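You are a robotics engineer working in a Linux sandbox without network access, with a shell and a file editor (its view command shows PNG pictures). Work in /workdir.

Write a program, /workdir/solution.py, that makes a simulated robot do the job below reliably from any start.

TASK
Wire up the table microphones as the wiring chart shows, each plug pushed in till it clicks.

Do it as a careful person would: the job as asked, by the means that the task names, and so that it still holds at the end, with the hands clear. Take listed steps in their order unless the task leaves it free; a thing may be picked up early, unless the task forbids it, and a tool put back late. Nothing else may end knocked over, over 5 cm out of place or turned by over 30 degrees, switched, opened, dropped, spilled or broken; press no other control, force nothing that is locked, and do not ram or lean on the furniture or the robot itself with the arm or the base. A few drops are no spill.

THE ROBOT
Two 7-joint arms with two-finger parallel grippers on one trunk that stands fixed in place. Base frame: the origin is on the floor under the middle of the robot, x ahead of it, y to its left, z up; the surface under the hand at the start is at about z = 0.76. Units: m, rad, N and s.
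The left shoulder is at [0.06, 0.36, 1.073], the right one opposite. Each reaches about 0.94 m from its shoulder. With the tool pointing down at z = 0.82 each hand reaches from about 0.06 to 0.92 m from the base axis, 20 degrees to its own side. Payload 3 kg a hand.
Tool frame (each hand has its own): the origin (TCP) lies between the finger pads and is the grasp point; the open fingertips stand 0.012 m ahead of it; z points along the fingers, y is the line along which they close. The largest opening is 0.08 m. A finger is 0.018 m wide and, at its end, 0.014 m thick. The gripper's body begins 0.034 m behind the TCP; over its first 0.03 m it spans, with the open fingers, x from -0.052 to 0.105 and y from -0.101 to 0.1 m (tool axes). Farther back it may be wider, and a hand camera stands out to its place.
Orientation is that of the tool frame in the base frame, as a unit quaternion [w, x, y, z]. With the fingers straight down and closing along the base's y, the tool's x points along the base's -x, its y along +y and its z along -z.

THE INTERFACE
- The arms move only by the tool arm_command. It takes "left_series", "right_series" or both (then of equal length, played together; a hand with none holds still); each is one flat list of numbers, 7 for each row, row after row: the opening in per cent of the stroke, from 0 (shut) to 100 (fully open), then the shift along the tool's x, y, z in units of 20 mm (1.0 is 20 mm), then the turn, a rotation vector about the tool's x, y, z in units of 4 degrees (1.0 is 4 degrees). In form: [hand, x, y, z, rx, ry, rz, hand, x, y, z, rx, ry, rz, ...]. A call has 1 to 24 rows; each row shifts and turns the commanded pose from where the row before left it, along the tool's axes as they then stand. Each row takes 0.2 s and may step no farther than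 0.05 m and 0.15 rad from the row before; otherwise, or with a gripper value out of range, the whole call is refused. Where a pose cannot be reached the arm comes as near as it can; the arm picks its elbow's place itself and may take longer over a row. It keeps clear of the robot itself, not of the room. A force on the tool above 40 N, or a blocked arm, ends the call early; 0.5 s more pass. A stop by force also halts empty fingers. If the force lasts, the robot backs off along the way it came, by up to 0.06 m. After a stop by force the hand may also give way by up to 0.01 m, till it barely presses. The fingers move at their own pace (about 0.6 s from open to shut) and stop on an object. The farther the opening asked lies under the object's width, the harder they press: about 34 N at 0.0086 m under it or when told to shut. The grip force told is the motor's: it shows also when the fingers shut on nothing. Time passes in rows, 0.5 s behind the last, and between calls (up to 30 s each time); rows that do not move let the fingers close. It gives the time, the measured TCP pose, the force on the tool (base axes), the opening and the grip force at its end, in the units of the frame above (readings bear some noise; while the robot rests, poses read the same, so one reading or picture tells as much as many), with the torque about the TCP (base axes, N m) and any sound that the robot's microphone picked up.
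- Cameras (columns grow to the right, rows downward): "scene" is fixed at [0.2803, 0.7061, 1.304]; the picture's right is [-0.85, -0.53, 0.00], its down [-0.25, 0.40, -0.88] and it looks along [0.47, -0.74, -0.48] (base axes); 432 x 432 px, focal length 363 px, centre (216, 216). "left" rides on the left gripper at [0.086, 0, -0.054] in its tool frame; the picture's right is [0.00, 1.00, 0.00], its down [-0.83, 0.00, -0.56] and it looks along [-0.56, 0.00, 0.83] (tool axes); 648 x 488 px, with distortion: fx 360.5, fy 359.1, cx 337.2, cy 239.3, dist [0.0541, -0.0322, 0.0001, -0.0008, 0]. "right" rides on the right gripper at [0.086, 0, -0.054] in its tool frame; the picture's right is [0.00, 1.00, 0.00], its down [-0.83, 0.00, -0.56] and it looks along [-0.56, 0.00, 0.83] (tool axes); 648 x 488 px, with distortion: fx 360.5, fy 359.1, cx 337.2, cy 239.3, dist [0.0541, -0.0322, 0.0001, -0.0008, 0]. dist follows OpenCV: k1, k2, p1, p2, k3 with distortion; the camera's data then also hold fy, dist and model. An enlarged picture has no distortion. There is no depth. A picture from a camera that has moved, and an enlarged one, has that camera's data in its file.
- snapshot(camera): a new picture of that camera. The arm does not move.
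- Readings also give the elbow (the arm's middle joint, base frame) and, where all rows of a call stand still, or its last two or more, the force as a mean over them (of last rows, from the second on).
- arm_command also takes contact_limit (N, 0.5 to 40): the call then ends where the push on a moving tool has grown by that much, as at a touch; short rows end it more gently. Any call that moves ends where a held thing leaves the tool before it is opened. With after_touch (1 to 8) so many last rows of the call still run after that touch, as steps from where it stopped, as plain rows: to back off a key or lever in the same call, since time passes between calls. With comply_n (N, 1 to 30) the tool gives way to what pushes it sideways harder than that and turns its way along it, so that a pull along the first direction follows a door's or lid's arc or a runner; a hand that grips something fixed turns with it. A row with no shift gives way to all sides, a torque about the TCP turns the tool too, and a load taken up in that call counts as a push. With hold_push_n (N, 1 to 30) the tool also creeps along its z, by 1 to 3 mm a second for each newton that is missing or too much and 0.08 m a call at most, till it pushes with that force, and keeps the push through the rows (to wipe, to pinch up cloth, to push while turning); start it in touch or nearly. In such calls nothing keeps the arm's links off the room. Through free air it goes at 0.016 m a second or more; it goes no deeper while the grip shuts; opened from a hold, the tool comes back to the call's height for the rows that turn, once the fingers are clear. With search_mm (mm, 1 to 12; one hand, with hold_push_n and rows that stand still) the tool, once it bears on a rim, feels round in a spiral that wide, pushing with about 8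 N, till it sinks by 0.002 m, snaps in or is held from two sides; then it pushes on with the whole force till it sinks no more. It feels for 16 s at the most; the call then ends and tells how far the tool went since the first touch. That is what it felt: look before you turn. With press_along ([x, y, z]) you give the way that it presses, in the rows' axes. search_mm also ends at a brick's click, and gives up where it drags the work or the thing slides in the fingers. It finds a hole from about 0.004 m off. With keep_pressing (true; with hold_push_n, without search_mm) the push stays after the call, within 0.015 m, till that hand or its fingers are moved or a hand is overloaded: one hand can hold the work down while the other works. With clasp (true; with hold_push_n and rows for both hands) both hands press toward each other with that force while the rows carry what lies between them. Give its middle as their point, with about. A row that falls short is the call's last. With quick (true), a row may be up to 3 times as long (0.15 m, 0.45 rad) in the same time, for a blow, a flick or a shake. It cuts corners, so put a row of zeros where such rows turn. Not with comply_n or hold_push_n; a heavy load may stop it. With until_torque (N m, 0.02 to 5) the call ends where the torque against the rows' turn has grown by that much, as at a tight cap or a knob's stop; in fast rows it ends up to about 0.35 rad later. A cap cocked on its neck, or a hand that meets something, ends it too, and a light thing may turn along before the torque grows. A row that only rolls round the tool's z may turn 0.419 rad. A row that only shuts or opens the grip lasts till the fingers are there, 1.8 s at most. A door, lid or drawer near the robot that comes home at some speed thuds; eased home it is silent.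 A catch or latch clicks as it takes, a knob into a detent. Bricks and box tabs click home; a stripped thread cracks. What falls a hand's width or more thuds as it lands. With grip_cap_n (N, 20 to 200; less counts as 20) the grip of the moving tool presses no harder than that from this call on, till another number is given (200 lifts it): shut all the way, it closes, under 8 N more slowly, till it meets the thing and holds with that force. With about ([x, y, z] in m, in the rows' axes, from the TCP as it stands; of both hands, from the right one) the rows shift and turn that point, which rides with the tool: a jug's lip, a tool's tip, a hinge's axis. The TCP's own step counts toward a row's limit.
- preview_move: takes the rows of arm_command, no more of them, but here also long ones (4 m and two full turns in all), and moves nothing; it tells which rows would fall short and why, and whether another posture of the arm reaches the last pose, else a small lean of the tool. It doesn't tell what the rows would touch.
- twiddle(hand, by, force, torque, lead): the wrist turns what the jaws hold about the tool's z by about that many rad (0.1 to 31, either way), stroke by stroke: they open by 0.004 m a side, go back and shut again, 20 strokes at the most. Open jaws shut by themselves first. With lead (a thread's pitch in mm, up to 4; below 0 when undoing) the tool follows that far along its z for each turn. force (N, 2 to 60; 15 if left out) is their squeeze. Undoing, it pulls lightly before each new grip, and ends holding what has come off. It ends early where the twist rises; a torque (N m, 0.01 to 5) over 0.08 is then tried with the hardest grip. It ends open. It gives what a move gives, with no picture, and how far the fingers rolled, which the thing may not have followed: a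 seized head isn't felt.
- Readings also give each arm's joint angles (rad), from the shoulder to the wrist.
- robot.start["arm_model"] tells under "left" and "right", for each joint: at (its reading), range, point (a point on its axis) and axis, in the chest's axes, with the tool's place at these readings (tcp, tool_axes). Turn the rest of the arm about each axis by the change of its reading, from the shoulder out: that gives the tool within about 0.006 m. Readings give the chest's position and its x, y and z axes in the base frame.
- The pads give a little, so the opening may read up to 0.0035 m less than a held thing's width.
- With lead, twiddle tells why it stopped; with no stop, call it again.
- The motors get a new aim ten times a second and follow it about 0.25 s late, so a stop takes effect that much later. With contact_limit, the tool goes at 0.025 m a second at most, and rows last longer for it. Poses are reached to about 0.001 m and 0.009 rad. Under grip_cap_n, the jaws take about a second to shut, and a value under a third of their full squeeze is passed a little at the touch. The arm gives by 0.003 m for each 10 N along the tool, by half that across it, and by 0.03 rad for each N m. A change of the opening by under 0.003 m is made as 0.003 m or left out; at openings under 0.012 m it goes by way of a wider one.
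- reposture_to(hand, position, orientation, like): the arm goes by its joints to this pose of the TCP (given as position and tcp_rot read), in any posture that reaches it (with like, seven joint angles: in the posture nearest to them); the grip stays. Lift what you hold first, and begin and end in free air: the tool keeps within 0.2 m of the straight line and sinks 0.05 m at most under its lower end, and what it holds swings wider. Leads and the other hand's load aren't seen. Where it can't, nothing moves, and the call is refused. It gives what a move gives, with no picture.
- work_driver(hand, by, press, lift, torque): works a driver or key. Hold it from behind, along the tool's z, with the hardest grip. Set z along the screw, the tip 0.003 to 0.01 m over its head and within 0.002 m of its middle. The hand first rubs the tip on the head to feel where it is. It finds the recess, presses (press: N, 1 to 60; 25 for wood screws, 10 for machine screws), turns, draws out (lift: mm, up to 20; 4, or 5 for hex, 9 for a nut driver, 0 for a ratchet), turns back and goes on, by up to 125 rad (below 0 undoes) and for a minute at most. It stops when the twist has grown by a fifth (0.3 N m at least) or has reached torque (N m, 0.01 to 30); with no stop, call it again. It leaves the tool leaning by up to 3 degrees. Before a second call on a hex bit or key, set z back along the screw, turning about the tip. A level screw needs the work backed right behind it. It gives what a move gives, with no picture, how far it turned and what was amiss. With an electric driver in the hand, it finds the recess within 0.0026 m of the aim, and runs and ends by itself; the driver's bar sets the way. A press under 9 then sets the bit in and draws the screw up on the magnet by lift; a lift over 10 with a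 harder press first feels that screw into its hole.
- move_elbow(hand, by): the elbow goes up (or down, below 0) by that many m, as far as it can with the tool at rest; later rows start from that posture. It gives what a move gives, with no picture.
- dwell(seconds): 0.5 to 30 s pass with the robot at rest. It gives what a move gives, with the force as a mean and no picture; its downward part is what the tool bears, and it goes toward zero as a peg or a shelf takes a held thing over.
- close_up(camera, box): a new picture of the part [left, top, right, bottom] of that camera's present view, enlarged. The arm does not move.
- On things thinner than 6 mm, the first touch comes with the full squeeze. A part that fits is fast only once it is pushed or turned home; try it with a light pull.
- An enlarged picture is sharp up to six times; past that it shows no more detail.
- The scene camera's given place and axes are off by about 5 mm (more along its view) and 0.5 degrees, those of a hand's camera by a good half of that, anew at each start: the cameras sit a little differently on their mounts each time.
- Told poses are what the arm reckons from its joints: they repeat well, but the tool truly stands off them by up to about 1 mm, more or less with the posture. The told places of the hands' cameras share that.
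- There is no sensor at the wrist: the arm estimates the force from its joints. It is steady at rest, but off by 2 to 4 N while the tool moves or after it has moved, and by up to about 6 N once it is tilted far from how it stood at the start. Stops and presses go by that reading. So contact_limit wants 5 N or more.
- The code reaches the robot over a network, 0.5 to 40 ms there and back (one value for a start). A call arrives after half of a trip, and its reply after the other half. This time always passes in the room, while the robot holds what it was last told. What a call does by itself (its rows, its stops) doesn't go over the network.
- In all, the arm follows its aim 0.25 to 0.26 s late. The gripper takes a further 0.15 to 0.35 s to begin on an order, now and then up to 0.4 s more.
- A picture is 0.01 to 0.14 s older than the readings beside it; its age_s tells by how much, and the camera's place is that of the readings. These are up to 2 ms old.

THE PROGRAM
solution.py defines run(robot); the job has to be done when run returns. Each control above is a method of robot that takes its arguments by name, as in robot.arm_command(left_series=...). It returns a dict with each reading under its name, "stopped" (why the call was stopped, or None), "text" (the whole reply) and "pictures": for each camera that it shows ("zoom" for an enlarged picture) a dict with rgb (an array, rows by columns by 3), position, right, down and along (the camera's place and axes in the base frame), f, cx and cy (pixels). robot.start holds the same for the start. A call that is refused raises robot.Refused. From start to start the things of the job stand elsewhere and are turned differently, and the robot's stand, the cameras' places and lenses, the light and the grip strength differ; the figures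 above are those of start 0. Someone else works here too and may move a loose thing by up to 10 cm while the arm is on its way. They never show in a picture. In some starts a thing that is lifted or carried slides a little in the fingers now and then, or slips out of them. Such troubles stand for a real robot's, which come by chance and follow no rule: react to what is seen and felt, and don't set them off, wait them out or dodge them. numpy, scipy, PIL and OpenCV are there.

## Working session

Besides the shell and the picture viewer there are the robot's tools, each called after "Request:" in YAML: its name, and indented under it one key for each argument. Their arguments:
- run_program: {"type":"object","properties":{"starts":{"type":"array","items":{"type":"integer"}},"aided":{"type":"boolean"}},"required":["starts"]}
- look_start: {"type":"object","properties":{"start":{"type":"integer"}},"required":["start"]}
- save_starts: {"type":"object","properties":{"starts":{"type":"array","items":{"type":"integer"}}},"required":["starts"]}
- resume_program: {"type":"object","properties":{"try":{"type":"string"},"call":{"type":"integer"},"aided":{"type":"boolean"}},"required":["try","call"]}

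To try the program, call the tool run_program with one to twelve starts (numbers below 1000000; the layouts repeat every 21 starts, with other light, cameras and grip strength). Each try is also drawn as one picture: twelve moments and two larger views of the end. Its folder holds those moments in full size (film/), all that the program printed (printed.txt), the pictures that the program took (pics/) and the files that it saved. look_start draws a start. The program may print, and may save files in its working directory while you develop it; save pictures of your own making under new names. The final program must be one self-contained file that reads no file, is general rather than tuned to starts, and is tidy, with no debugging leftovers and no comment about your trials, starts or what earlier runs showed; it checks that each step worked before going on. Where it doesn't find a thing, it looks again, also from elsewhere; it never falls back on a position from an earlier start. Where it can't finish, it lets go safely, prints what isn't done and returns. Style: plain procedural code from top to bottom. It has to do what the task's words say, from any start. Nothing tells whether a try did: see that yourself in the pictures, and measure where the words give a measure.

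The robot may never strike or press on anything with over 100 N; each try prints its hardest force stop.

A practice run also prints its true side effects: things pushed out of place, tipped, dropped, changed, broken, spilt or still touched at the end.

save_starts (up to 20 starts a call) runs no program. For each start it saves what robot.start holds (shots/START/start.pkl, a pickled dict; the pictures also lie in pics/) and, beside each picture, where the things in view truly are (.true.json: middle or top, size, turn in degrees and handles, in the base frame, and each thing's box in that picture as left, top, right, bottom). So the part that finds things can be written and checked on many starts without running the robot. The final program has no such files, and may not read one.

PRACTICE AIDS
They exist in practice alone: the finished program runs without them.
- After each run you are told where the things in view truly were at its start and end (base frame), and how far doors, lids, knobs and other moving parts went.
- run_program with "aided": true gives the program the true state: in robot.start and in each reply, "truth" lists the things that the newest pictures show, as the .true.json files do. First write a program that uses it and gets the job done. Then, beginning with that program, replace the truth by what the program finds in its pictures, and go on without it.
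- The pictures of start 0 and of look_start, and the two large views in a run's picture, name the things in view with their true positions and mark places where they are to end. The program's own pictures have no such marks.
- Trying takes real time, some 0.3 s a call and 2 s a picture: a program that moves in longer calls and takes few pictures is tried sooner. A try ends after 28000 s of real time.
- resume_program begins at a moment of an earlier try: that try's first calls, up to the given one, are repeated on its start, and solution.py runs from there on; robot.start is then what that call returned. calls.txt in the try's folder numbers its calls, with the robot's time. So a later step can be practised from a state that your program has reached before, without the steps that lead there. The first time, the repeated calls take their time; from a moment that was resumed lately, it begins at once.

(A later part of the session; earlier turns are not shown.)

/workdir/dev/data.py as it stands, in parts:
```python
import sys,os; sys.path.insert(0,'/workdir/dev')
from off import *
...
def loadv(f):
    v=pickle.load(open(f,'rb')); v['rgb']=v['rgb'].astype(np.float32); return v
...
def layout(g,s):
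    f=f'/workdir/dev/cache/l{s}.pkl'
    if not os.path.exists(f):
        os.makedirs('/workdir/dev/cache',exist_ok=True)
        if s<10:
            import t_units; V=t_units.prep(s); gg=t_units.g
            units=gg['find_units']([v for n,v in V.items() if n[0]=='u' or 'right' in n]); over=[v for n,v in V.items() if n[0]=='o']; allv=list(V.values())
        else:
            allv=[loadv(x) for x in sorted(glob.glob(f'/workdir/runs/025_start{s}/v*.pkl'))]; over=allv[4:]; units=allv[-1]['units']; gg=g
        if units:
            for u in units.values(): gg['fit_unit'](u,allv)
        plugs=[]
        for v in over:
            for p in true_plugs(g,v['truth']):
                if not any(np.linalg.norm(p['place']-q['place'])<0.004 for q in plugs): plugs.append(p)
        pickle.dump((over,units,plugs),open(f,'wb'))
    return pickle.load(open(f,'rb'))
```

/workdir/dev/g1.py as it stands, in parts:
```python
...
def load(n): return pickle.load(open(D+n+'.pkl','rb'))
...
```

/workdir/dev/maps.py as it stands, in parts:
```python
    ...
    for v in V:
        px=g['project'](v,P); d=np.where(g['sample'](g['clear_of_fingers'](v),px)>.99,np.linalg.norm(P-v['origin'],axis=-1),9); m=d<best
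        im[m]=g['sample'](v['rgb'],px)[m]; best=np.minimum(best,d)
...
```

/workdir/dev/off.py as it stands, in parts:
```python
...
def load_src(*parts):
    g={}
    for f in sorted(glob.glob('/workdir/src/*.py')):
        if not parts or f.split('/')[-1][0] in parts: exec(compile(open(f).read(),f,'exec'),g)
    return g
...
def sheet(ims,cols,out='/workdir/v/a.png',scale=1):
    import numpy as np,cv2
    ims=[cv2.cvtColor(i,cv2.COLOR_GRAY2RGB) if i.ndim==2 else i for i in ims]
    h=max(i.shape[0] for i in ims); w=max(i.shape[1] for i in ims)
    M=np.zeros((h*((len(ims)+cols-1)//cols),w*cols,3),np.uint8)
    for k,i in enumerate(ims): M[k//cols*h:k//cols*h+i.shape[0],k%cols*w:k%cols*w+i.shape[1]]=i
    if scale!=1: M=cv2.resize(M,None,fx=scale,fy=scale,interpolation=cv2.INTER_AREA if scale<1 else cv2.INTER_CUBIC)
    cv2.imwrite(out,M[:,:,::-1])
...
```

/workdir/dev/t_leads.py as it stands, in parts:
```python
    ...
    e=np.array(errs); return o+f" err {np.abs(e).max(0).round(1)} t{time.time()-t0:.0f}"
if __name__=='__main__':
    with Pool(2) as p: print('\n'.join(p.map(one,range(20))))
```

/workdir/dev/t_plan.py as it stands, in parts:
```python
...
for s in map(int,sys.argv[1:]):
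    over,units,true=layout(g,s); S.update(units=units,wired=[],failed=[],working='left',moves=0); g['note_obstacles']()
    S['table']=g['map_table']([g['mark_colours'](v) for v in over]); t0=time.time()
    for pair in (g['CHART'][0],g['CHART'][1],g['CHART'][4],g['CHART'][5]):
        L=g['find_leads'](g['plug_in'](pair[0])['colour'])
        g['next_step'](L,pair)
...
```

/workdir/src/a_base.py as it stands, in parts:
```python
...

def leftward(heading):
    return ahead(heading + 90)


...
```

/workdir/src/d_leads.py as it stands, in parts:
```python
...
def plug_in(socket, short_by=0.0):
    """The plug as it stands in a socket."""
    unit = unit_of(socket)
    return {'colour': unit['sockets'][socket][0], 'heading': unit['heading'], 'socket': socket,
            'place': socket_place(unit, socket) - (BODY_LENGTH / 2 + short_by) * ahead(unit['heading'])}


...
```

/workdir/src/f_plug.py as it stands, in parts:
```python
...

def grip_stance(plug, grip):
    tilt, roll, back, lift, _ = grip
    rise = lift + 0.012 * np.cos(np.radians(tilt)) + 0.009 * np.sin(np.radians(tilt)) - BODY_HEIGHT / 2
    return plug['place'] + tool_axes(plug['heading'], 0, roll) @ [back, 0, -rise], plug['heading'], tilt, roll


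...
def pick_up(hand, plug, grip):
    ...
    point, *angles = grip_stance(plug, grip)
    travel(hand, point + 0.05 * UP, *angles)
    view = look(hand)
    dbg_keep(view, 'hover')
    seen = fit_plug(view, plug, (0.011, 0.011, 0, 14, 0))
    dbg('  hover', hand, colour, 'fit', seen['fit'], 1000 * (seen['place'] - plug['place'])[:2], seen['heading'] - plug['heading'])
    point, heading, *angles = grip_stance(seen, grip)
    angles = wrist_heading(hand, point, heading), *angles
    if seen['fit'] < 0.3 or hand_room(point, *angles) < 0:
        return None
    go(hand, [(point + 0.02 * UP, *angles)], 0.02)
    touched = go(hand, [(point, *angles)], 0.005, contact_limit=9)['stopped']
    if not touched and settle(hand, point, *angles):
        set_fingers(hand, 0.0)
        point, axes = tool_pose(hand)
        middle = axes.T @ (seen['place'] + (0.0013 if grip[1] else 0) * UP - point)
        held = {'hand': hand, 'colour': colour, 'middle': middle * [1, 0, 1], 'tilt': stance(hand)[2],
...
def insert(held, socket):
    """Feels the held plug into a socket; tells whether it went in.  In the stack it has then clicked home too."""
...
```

View /workdir/v/a.png

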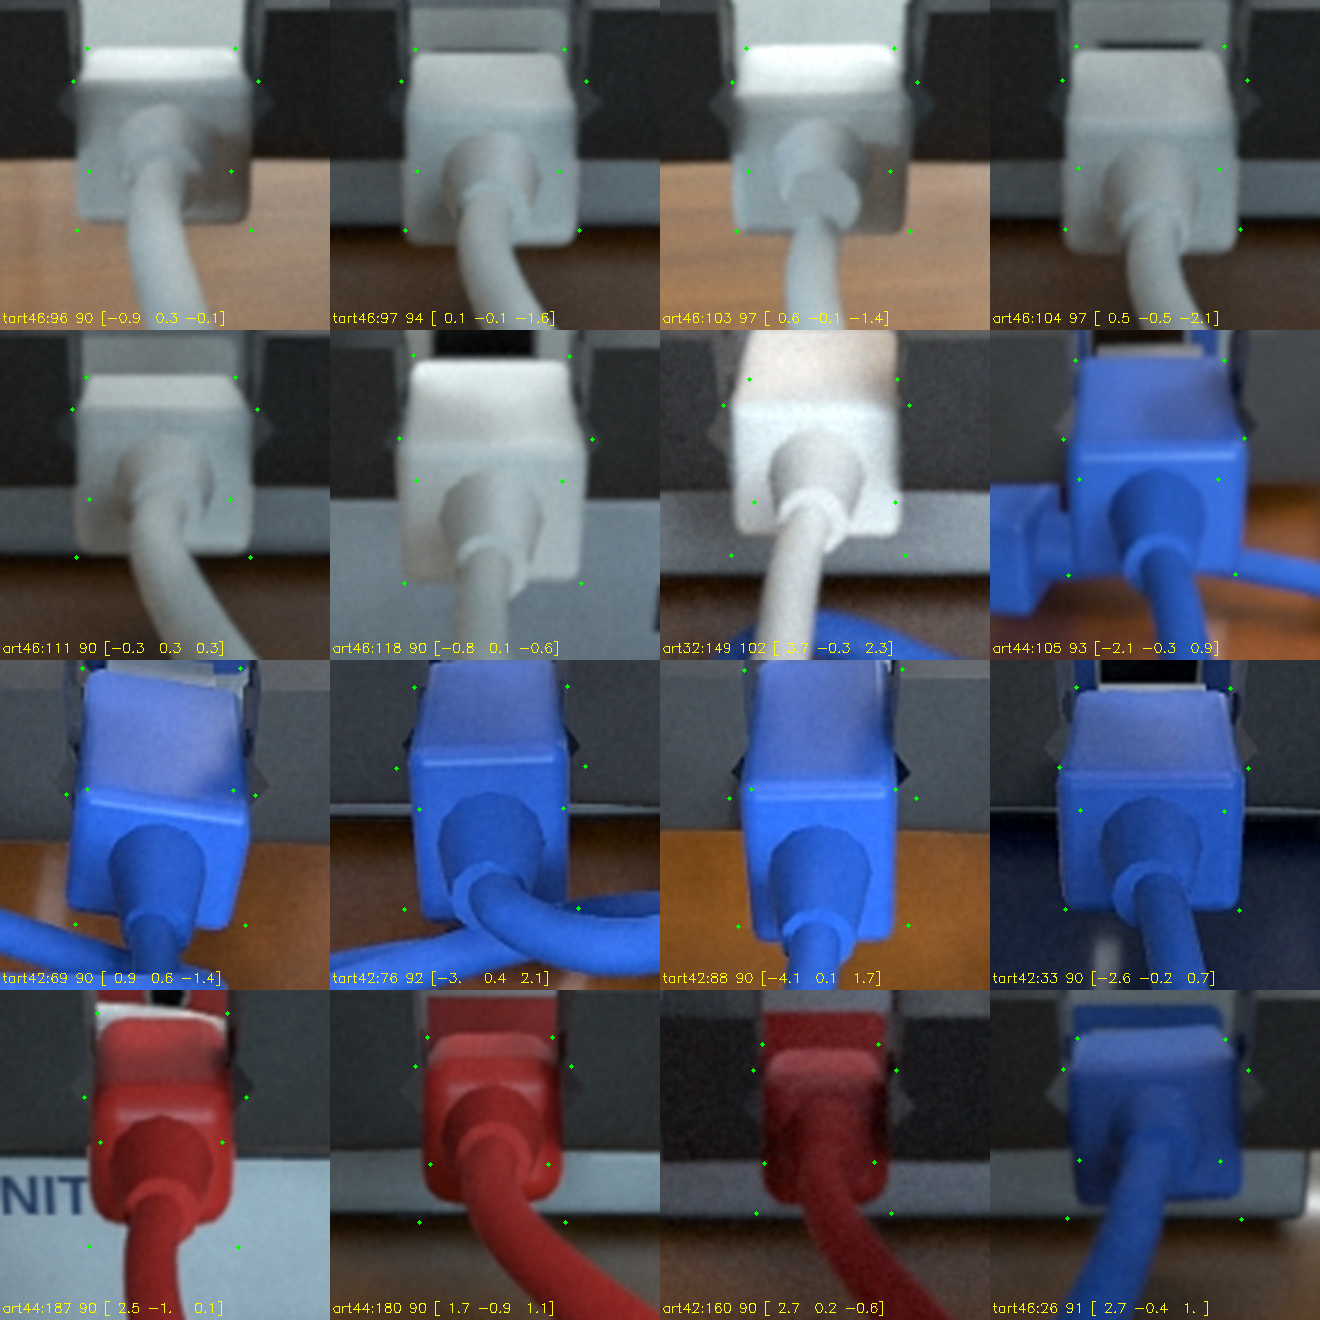

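```bash
cd /workdir && cat > dev/t_draw.py <<'E'
import sys; sys.path.insert(0,'/workdir/dev')
from data import *
g=load_src(); S=g['state']; g['dbg']=lambda *a:None; ims=[]
COL={'blue':(60,120,255),'white':(255,255,255),'red':(255,60,60)}
def px(p): return int((0.62-p[1])/0.002),int((0.88-p[0])/0.002)
def draw(units,leads,label):
    im=np.zeros((185,680,3),np.uint8)+35; im[px([.545,0])[1]:]=0
    for u in units.values():
        a=[u['place']+k*u['size'][1]/2*g['leftward'](u['heading'])+d*u['size'][0]*g['ahead'](u['heading']) for k,d in ((-1,0),(1,0),(1,1),(-1,1))]
        cv2.fillConvexPoly(im,np.array([px(p) for p in a]),(110,110,110))
        for n in u['sockets']:
            if u['sockets'][n][2]<.8: cv2.circle(im,px(g['socket_place'](u,n)),3,COL[u['sockets'][n][0]],-1)
    for l in leads:
        c=COL[l['plugs'][0]['colour']]; cv2.polylines(im,[np.array([px(p) for p in l['cord']])],False,c,1,cv2.LINE_AA)
        for p in l['plugs']:
            cv2.line(im,px(p['place']-.013*g['ahead'](p['heading'])),px(p['place']+.018*g['ahead'](p['heading'])),c,5)
            ok=[gr for gr in g['GRIPS'] if g['hand_room'](*g['grip_stance'](p,gr))>.002]
            t='X' if not ok else ('r' if all(gr[1] for gr in ok) else '')
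            cv2.putText(im,t,(px(p['place'])[0]-4,px(p['place'])[1]-6),0,.45,(255,255,0),1)
    cv2.putText(im,label,(4,20),0,0.6,(0,255,0),2); return im
def leads_of(s):
    f=f'/workdir/dev/cache/leads{s}.pkl'; over,units,true=layout(g,s)
    S.update(units=units,wired=[],failed=[],working='left',moves=0); g['note_obstacles']()
    S['table']=g['map_table']([g['mark_colours'](v) for v in over])
    if not os.path.exists(f): pickle.dump([l for c in COL for l in g['find_leads'](c)],open(f,'wb'))
    return units,pickle.load(open(f,'rb'))
if __name__=='__main__':
    for s in range(20):
        if layout(g,s)[1]: ims.append(draw(*leads_of(s),str(s)))
    sheet(ims,2)
E
time python3 dev/t_draw.py
```

```text
real	1m21.106s
user	2m0.638s
sys	0m0.899s
```

View /workdir/v/a.png

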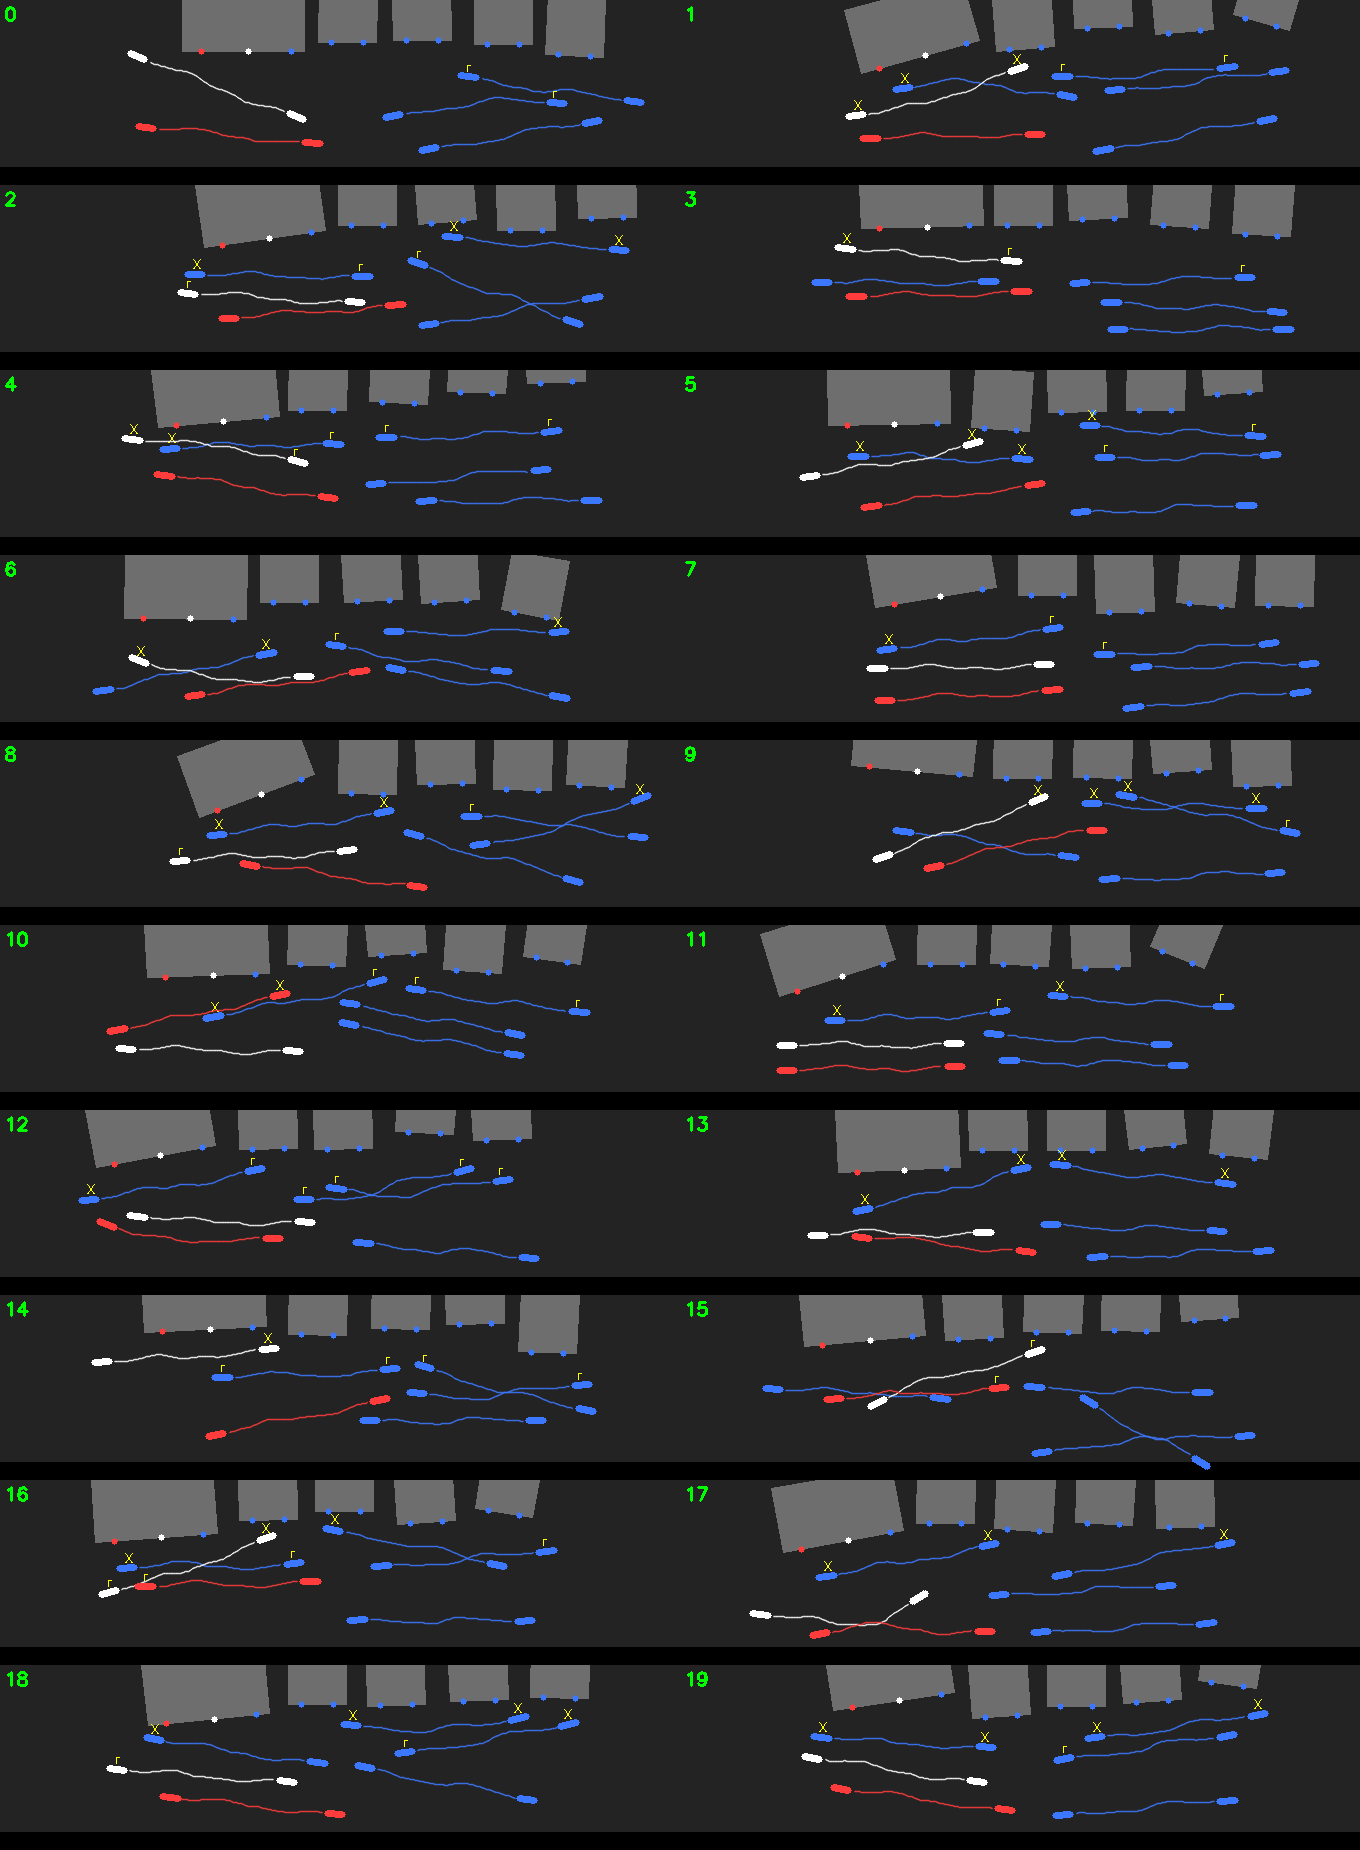

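```bash
cd /workdir && cat > dev/t_wide.py <<'E'
import sys; sys.path.insert(0,'/workdir/dev')
from data import *
g=load_src(); ims=[]
x,y=np.meshgrid(np.arange(1.0,0.46,-0.003),np.arange(1.0,-1.1,-0.003),indexing='ij'); P=np.dstack([x,y,np.full_like(x,0.76)])
for s in range(4,20):
    over,units,plugs=layout(g,s)
    if s>=10: over=over+[loadv(f) for f in sorted(glob.glob(f'/workdir/runs/025_start{s}/v*.pkl'))[:4]]
    best=np.zeros(x.shape); out=np.zeros(x.shape+(3,))
    for v in over:
        px=g['project'](v,P); w=g['sample'](g['clear_of_fingers'](v),px)/np.linalg.norm(P-v['origin'],axis=-1); c=g['sample'](v['rgb'],px); m=w>best; out[m]=c[m]; best=np.maximum(best,w)
    im=out.astype(np.uint8)
    for k in (0.6,0.8,-0.7,-0.9): cv2.line(im,(int((1-k)/.003),170),(int((1-k)/.003),180),(0,255,0),1)
    cv2.putText(im,str(s),(4,20),0,0.7,(255,255,0),2); ims.append(im)
sheet(ims[6:],2)
E
python3 dev/t_wide.py; python3 - <<'E'
import cv2,glob,numpy as np
fs=sorted(glob.glob('/workdir/shots/*/pics/*scene.png'))[:4]; print(fs)
cv2.imwrite('/workdir/v/b.png',np.hstack([cv2.imread(f) for f in fs]))
E
```

```text
['/workdir/shots/0/pics/000_scene.png', '/workdir/shots/1/pics/000_scene.png', '/workdir/shots/10/pics/000_scene.png', '/workdir/shots/11/pics/000_scene.png']
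```

View /workdir/v/a.png

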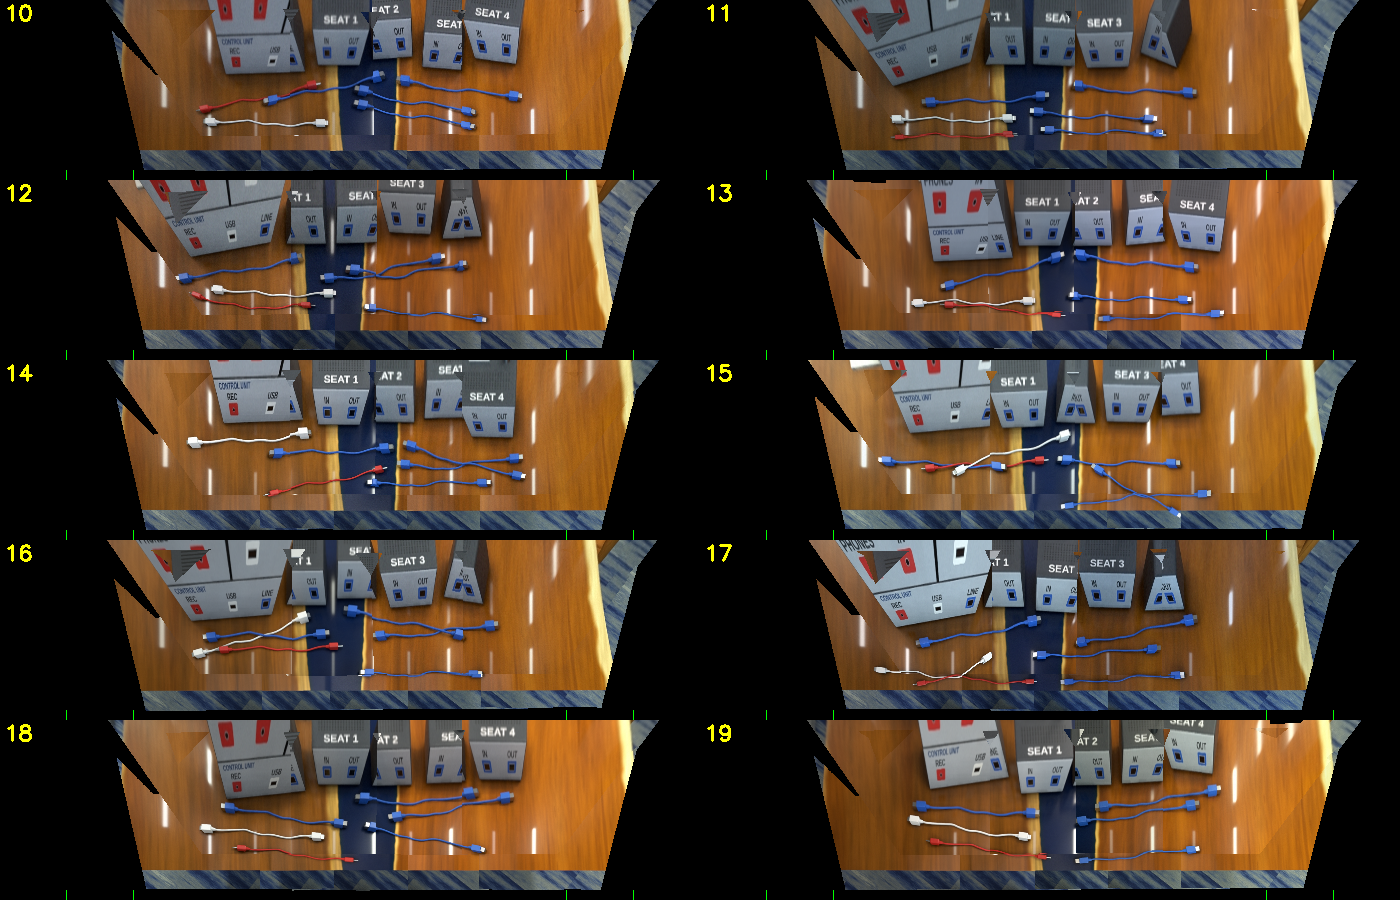

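View /workdir/v/b.png

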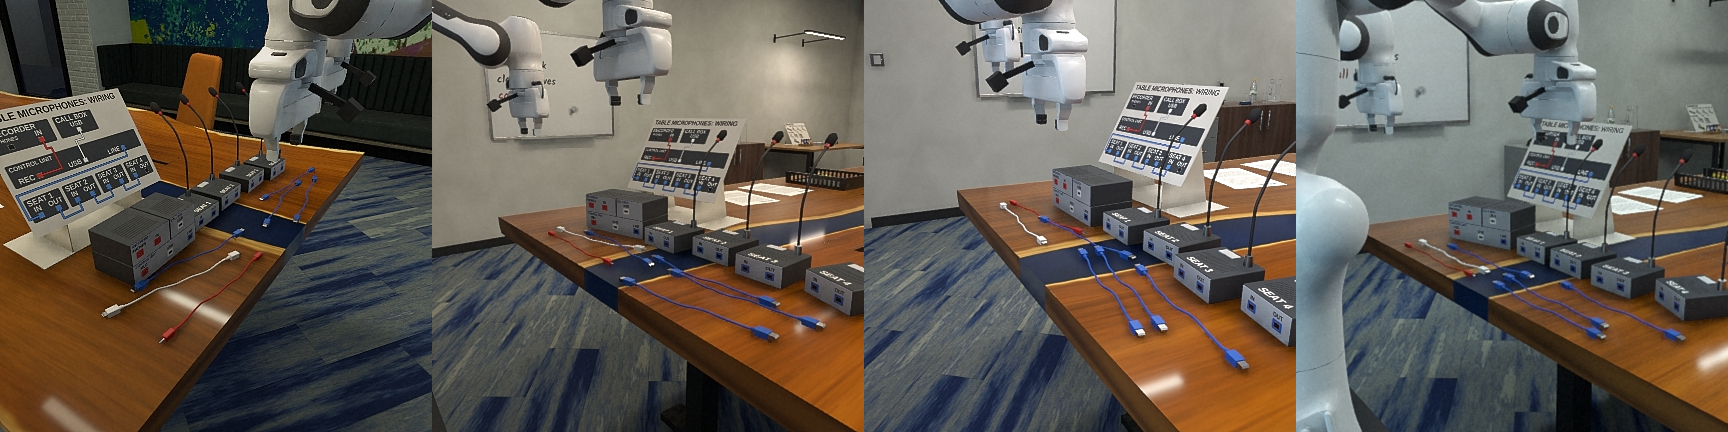

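```bash
cd /workdir && wc -l src/*.py dev/dbg.py && cat dev/mk.sh && cat src/a_base.py src/b_camera.py
```

```text
  148 src/a_base.py
  103 src/b_camera.py
  142 src/c_units.py
  210 src/d_leads.py
  109 src/e_moves.py
  259 src/f_plug.py
  211 src/g_plan.py
   31 dev/dbg.py
 1213 total
#!/bin/bash
cd /workdir; cat src/*.py dev/dbg.py "$@" > solution.py; python3 -m py_compile solution.py
"""Wires up the table microphones.

Headings are in degrees about the vertical (0 is straight ahead).  A hand's tilt is how far its
fingers lean toward its heading; its camera is on the side that it leans away from.
"""
import cv2
import numpy as np
from scipy import ndimage
from scipy.optimize import least_squares
from scipy.spatial.transform import Rotation

TABLE_Z, TABLE_EDGE_X = 0.760, 0.545
UP = np.array([0.0, 0.0, 1.0])
SIDE = {'left': 1, 'right': -1}
SHOULDER = {'left': np.array([0.06, 0.36, 1.073]), 'right': np.array([0.06, -0.36, 1.073])}

state = {}


# ---------------------------------------------------------------- geometry

def ahead(heading):
    a = np.radians(heading)
    return np.array([np.cos(a), np.sin(a), 0.0])


def leftward(heading):
    return ahead(heading + 90)


def wrap(angle):
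    return (angle + 180) % 360 - 180


def heading_of(vector):
    return np.degrees(np.arctan2(vector[1], vector[0]))


def at_height(point, z):
    return np.array([point[0], point[1], z])


def tool_axes(heading, tilt, roll=0.0):
    return Rotation.from_euler('ZXY', [heading, roll, 180 - tilt], degrees=True).as_matrix()


def level_axes(heading):
    return np.column_stack([ahead(heading), leftward(heading), UP])


# ---------------------------------------------------------------- the arms

def call(name, **arguments):
    reply = getattr(state['robot'], name)(**arguments)
    state['now'] = {**state['now'], **reply}
    state['clicked'] |= any(line.startswith('heard') and 'snap' in line for line in reply['text'].split('\n'))
    return reply


def tool_pose(hand):
    w, x, y, z = state['now'][hand + '_tcp_rot']
    return np.array(state['now'][hand + '_position'], float), Rotation.from_quat([x, y, z, w]).as_matrix()


def wrist_middle(hand, point):
    return heading_of(point - SHOULDER[hand]) - 44 * SIDE[hand]


def wrist_heading(hand, point, heading):
    """The heading, give or take whole turns, that lies nearest the middle of the wrist's range."""
    return wrist_middle(hand, point) + wrap(heading - wrist_middle(hand, point))


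def reaches(hand, point, heading, tilt, roll=0.0):
    pointing = tool_axes(heading, tilt, roll)[:, 2]
    wrist = point - 0.207 * pointing - SHOULDER[hand]
    stretch = np.hypot(wrist @ pointing, np.linalg.norm(np.cross(wrist, pointing)) - 0.088)
    return stretch < 0.695 and abs(wrap(heading - wrist_middle(hand, point))) < 158


def stance(hand):
    """Place, heading, tilt and roll of a hand."""
    point, axes = tool_pose(hand)
    heading = heading_of(axes[:, 1]) - 90
    heading = state['heading'][hand] + wrap(heading - state['heading'][hand])
    tilt = np.arctan2(axes[:, 2] @ ahead(heading), -axes[:, 0] @ ahead(heading))
    return point, heading, np.degrees(tilt), np.degrees(np.arcsin(axes[2, 1]))


def row_between(opening, begin, end):
    axes = tool_axes(*begin[1:])
    turn = Rotation.from_matrix(axes.T @ tool_axes(*end[1:])).as_rotvec(degrees=True)
    return [min(opening / 0.0008, 100), *(axes.T @ (end[0] - begin[0]) / 0.02), *(turn / 4)]


def between(begin, end, share):
    return tuple(a + (b - a) * share for a, b in zip(begin, end))


def play(hand, rows, **options):
    for first in range(0, len(rows), 22):
        series = [float(value) for row in rows[first:first + 22] for value in row]
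        reply = call('arm_command', **{hand + '_series': series}, **options)
        state['heading'][hand] = stance(hand)[1]
        if reply['stopped']:
            dbg('   stopped', hand, reply['stopped'][:150], stance(hand))
            break
    return reply


def go(hand, stances, step=0.045, **options):
    """Moves a hand through stances; where one has no roll, the fingertips are level."""
    way = [stance(hand)]
    for end in stances:
        begin, end = way[-1], (*end, 0.0)[:4]
        turn = np.linalg.norm(np.subtract(end[1:], begin[1:]))
        count = max(1, int(np.ceil(max(np.linalg.norm(end[0] - begin[0]) / step, turn / 7.5))))
        way += [between(begin, end, (k + 1) / count) for k in range(count)]
    return play(hand, [row_between(state['opening'][hand], *ends) for ends in zip(way, way[1:])], **options)


def shift(hand, by, step=0.02, **options):
    point, *angles = stance(hand)
    return go(hand, [(point + by, *angles)], step, **options)


def settle(hand, point, *angles):
    """Corrects the hand till it stands as asked; tells whether it came near."""
    for _ in range(3):
        if np.linalg.norm(stance(hand)[0] - point) > 0.0004:
            go(hand, [(point, *angles)], 0.015)
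    return np.linalg.norm(stance(hand)[0] - point) < 0.002


def set_fingers(hand, opening):
    state['opening'][hand] = min(opening, 0.08)
    return play(hand, [[state['opening'][hand] / 0.0008, 0, 0, 0, 0, 0, 0]])


def force_on(hand):
    return np.array(state['now'][hand + '_force'], float)


def start(robot):
    state.update(robot=robot, now=dict(robot.start), heading={hand: 0.0 for hand in SIDE}, working=None,
                 opening={hand: 0.08 for hand in SIDE}, mount={hand: CAMERA_MOUNT for hand in SIDE},
                 wired=[], unlatched=[], failed=[], clicked=False)
    state['first view'] = {hand: make_view(hand, robot.start['pictures'][hand]) for hand in SIDE}


# ---------------------------------------------------------------- the hand cameras

CAMERA_MOUNT = np.array([0.086, 0.0, -0.054])
PAD_REAR_X, PAD_FRONT_X, PAD_TIP_Z, PAD_TOP_Z, PAD_DEPTH = 0.0112, -0.0055, 0.0086, -0.0073, 0.0081


def make_view(hand, picture):
    point, axes = tool_pose(hand)
    return {'rgb': picture['rgb'].astype(np.float32), 'tool': (point, axes),
            'origin': point + axes @ state['mount'][hand],
            'axes': np.array([picture['right'], picture['down'], picture['along']], float),
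            'focal': np.array([picture['f'], picture.get('fy', picture['f'])]),
            'centre': np.array([picture['cx'], picture['cy']]) - 0.5,
            'dist': np.array(picture.get('dist', np.zeros(5)), float),
            'opening': state['now'][hand + '_opening'], 'hand': hand}


def look(hand):
    return make_view(hand, call('snapshot', camera=hand)['pictures'][hand])


def project(view, points):
    """Pixels of points; those behind the camera or far to its side land outside the picture."""
    local = (points - view['origin']) @ view['axes'].T
    depth = np.maximum(local[..., 2], 1e-4)
    x, y = np.clip(local[..., 0] / depth, -1.3, 1.3), np.clip(local[..., 1] / depth, -1.0, 1.0)
    k1, k2, p1, p2, k3 = view['dist']
    r2 = np.minimum(x * x + y * y, 1.6)
    gain = 1 + r2 * (k1 + r2 * (k2 + r2 * k3))
    bent = np.stack([x * gain + 2 * p1 * x * y + p2 * (r2 + 2 * x * x),
                     y * gain + 2 * p2 * x * y + p1 * (r2 + 2 * y * y)], -1)
    return view['centre'] + view['focal'] * bent


def sample(image, pixels):
    flat = np.asarray(pixels, np.float32).reshape(-1, 2)
    padded = np.vstack([flat, np.zeros((-len(flat) % 512, 2), np.float32)]).reshape(-1, 512, 2)
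    values = cv2.remap(image, padded, None, cv2.INTER_LINEAR, borderMode=cv2.BORDER_REPLICATE)
    return values.reshape((-1,) + image.shape[2:])[:len(flat)].reshape(pixels.shape[:-1] + image.shape[2:])


def blur(image, sigma):
    return cv2.GaussianBlur(np.asarray(image, np.float32), (0, 0), sigma)


def clear_of_fingers(view):
    """1 where the picture shows the room, 0 on its rim and on the hand's own fingers."""
    point, axes = view['tool']
    free = np.zeros(view['rgb'].shape[:2], np.uint8)
    free[2:-2, 2:-2] = 1
    for side in (-1, 1):
        corners = np.array([[x, side * (view['opening'] / 2 + y), z] for x in (-0.011, 0.013)
                            for y, z in ((-0.002, 0.011), (0.016, 0.011), (-0.002, -0.012), (0.03, -0.04), (0.02, -0.01))])
        cv2.fillConvexPoly(free, cv2.convexHull(project(view, point + corners @ axes.T).astype(np.int32)), 0)
    return free.astype(np.float32)


def mount_seen_in(view):
    """Where the camera sits on the hand, from the edges of the finger pads in its picture."""
    point, axes = view['tool']
    half = view['opening'] / 2
    ends = np.array([edge for s in (-1, 1) for edge in (
        [(PAD_REAR_X, s * (half + PAD_DEPTH), PAD_TOP_Z + 0.002), (PAD_REAR_X - 0.001, s * (half + PAD_DEPTH), PAD_TIP_Z - 0.002)],
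        [(PAD_REAR_X - 0.001, s * (half + 0.002), PAD_TIP_Z), (PAD_REAR_X - 0.001, s * (half + 0.007), PAD_TIP_Z)],
        [(PAD_FRONT_X, s * (half + 0.001), PAD_TOP_Z), (PAD_FRONT_X, s * (half + 0.005), PAD_TOP_Z)])])
    share = np.linspace(0, 1, 8)[None, :, None]
    edges = point + (ends[:, :1] * (1 - share) + ends[:, 1:] * share) @ axes.T
    pixels = project(view, edges)
    run = pixels[:, -1] - pixels[:, 0]
    normal = np.stack([-run[:, 1], run[:, 0]], 1) / np.linalg.norm(run, axis=1)[:, None]
    pads = project(view, point + np.repeat([[0, -half - 0.004, 0.002], [0, half + 0.004, 0.002]], 3, 0) @ axes.T)
    normal *= np.sign(((pixels.mean(1) - pads) * normal).sum(1))[:, None]

    image = blur(view['rgb'], 1.0)
    steps = np.arange(-0.0105, 0.0106, 0.00075)
    offsets = np.stack(np.meshgrid(steps, steps, steps), -1).reshape(-1, 3)
    tried = project(view, edges - offsets[:, None, None])
    levels = np.log(image + 8)
    step = sample(levels, tried + 2.5 * normal[:, None]) - sample(levels, tried - 2.5 * normal[:, None])
    contrast = np.minimum(np.linalg.norm(step, axis=-1), 1.0)
    contrast[:, [0, 3]] = 2 * np.clip(step[:, [0, 3]].mean(-1), 0, 1)
    offset = offsets[np.argmax(contrast.mean((1, 2)) - 0.002 * ((offsets / 0.003) ** 2).sum(1))]

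    for span in (5.0, 3.5):
        pixels = project(view, edges - offset)
        across = np.arange(-span, span + 0.01, 0.25)
        profile = sample(image, pixels[:, None] + across[:, None, None] * normal[:, None, None]).mean(2)
        slope = np.linalg.norm(profile[:, 8:] - profile[:, :-8], axis=-1) + 1e-3
        crest = np.maximum(slope - 0.7 * slope.max(1, keepdims=True), 0)
        found = pixels.mean(1) + normal * ((crest * across[4:-4]).sum(1) / crest.sum(1))[:, None]
        weight = np.minimum(slope.max(1) / 15, 1)
        offset = least_squares(lambda x: ((project(view, edges - x).mean(1) - found) * normal).sum(1) * weight,
                               offset, x_scale=1e-3, loss='soft_l1', f_scale=0.7).x
    return axes.T @ (view['origin'] + offset - point)


def calibrate(hand, views):
    """Sets the camera's place on the hand from these pictures, and corrects them too."""
    state['mount'][hand] = np.median([mount_seen_in(view) for view in views], axis=0)
    for view in views:
        view['origin'] = view['tool'][0] + view['tool'][1] @ state['mount'][hand]
```

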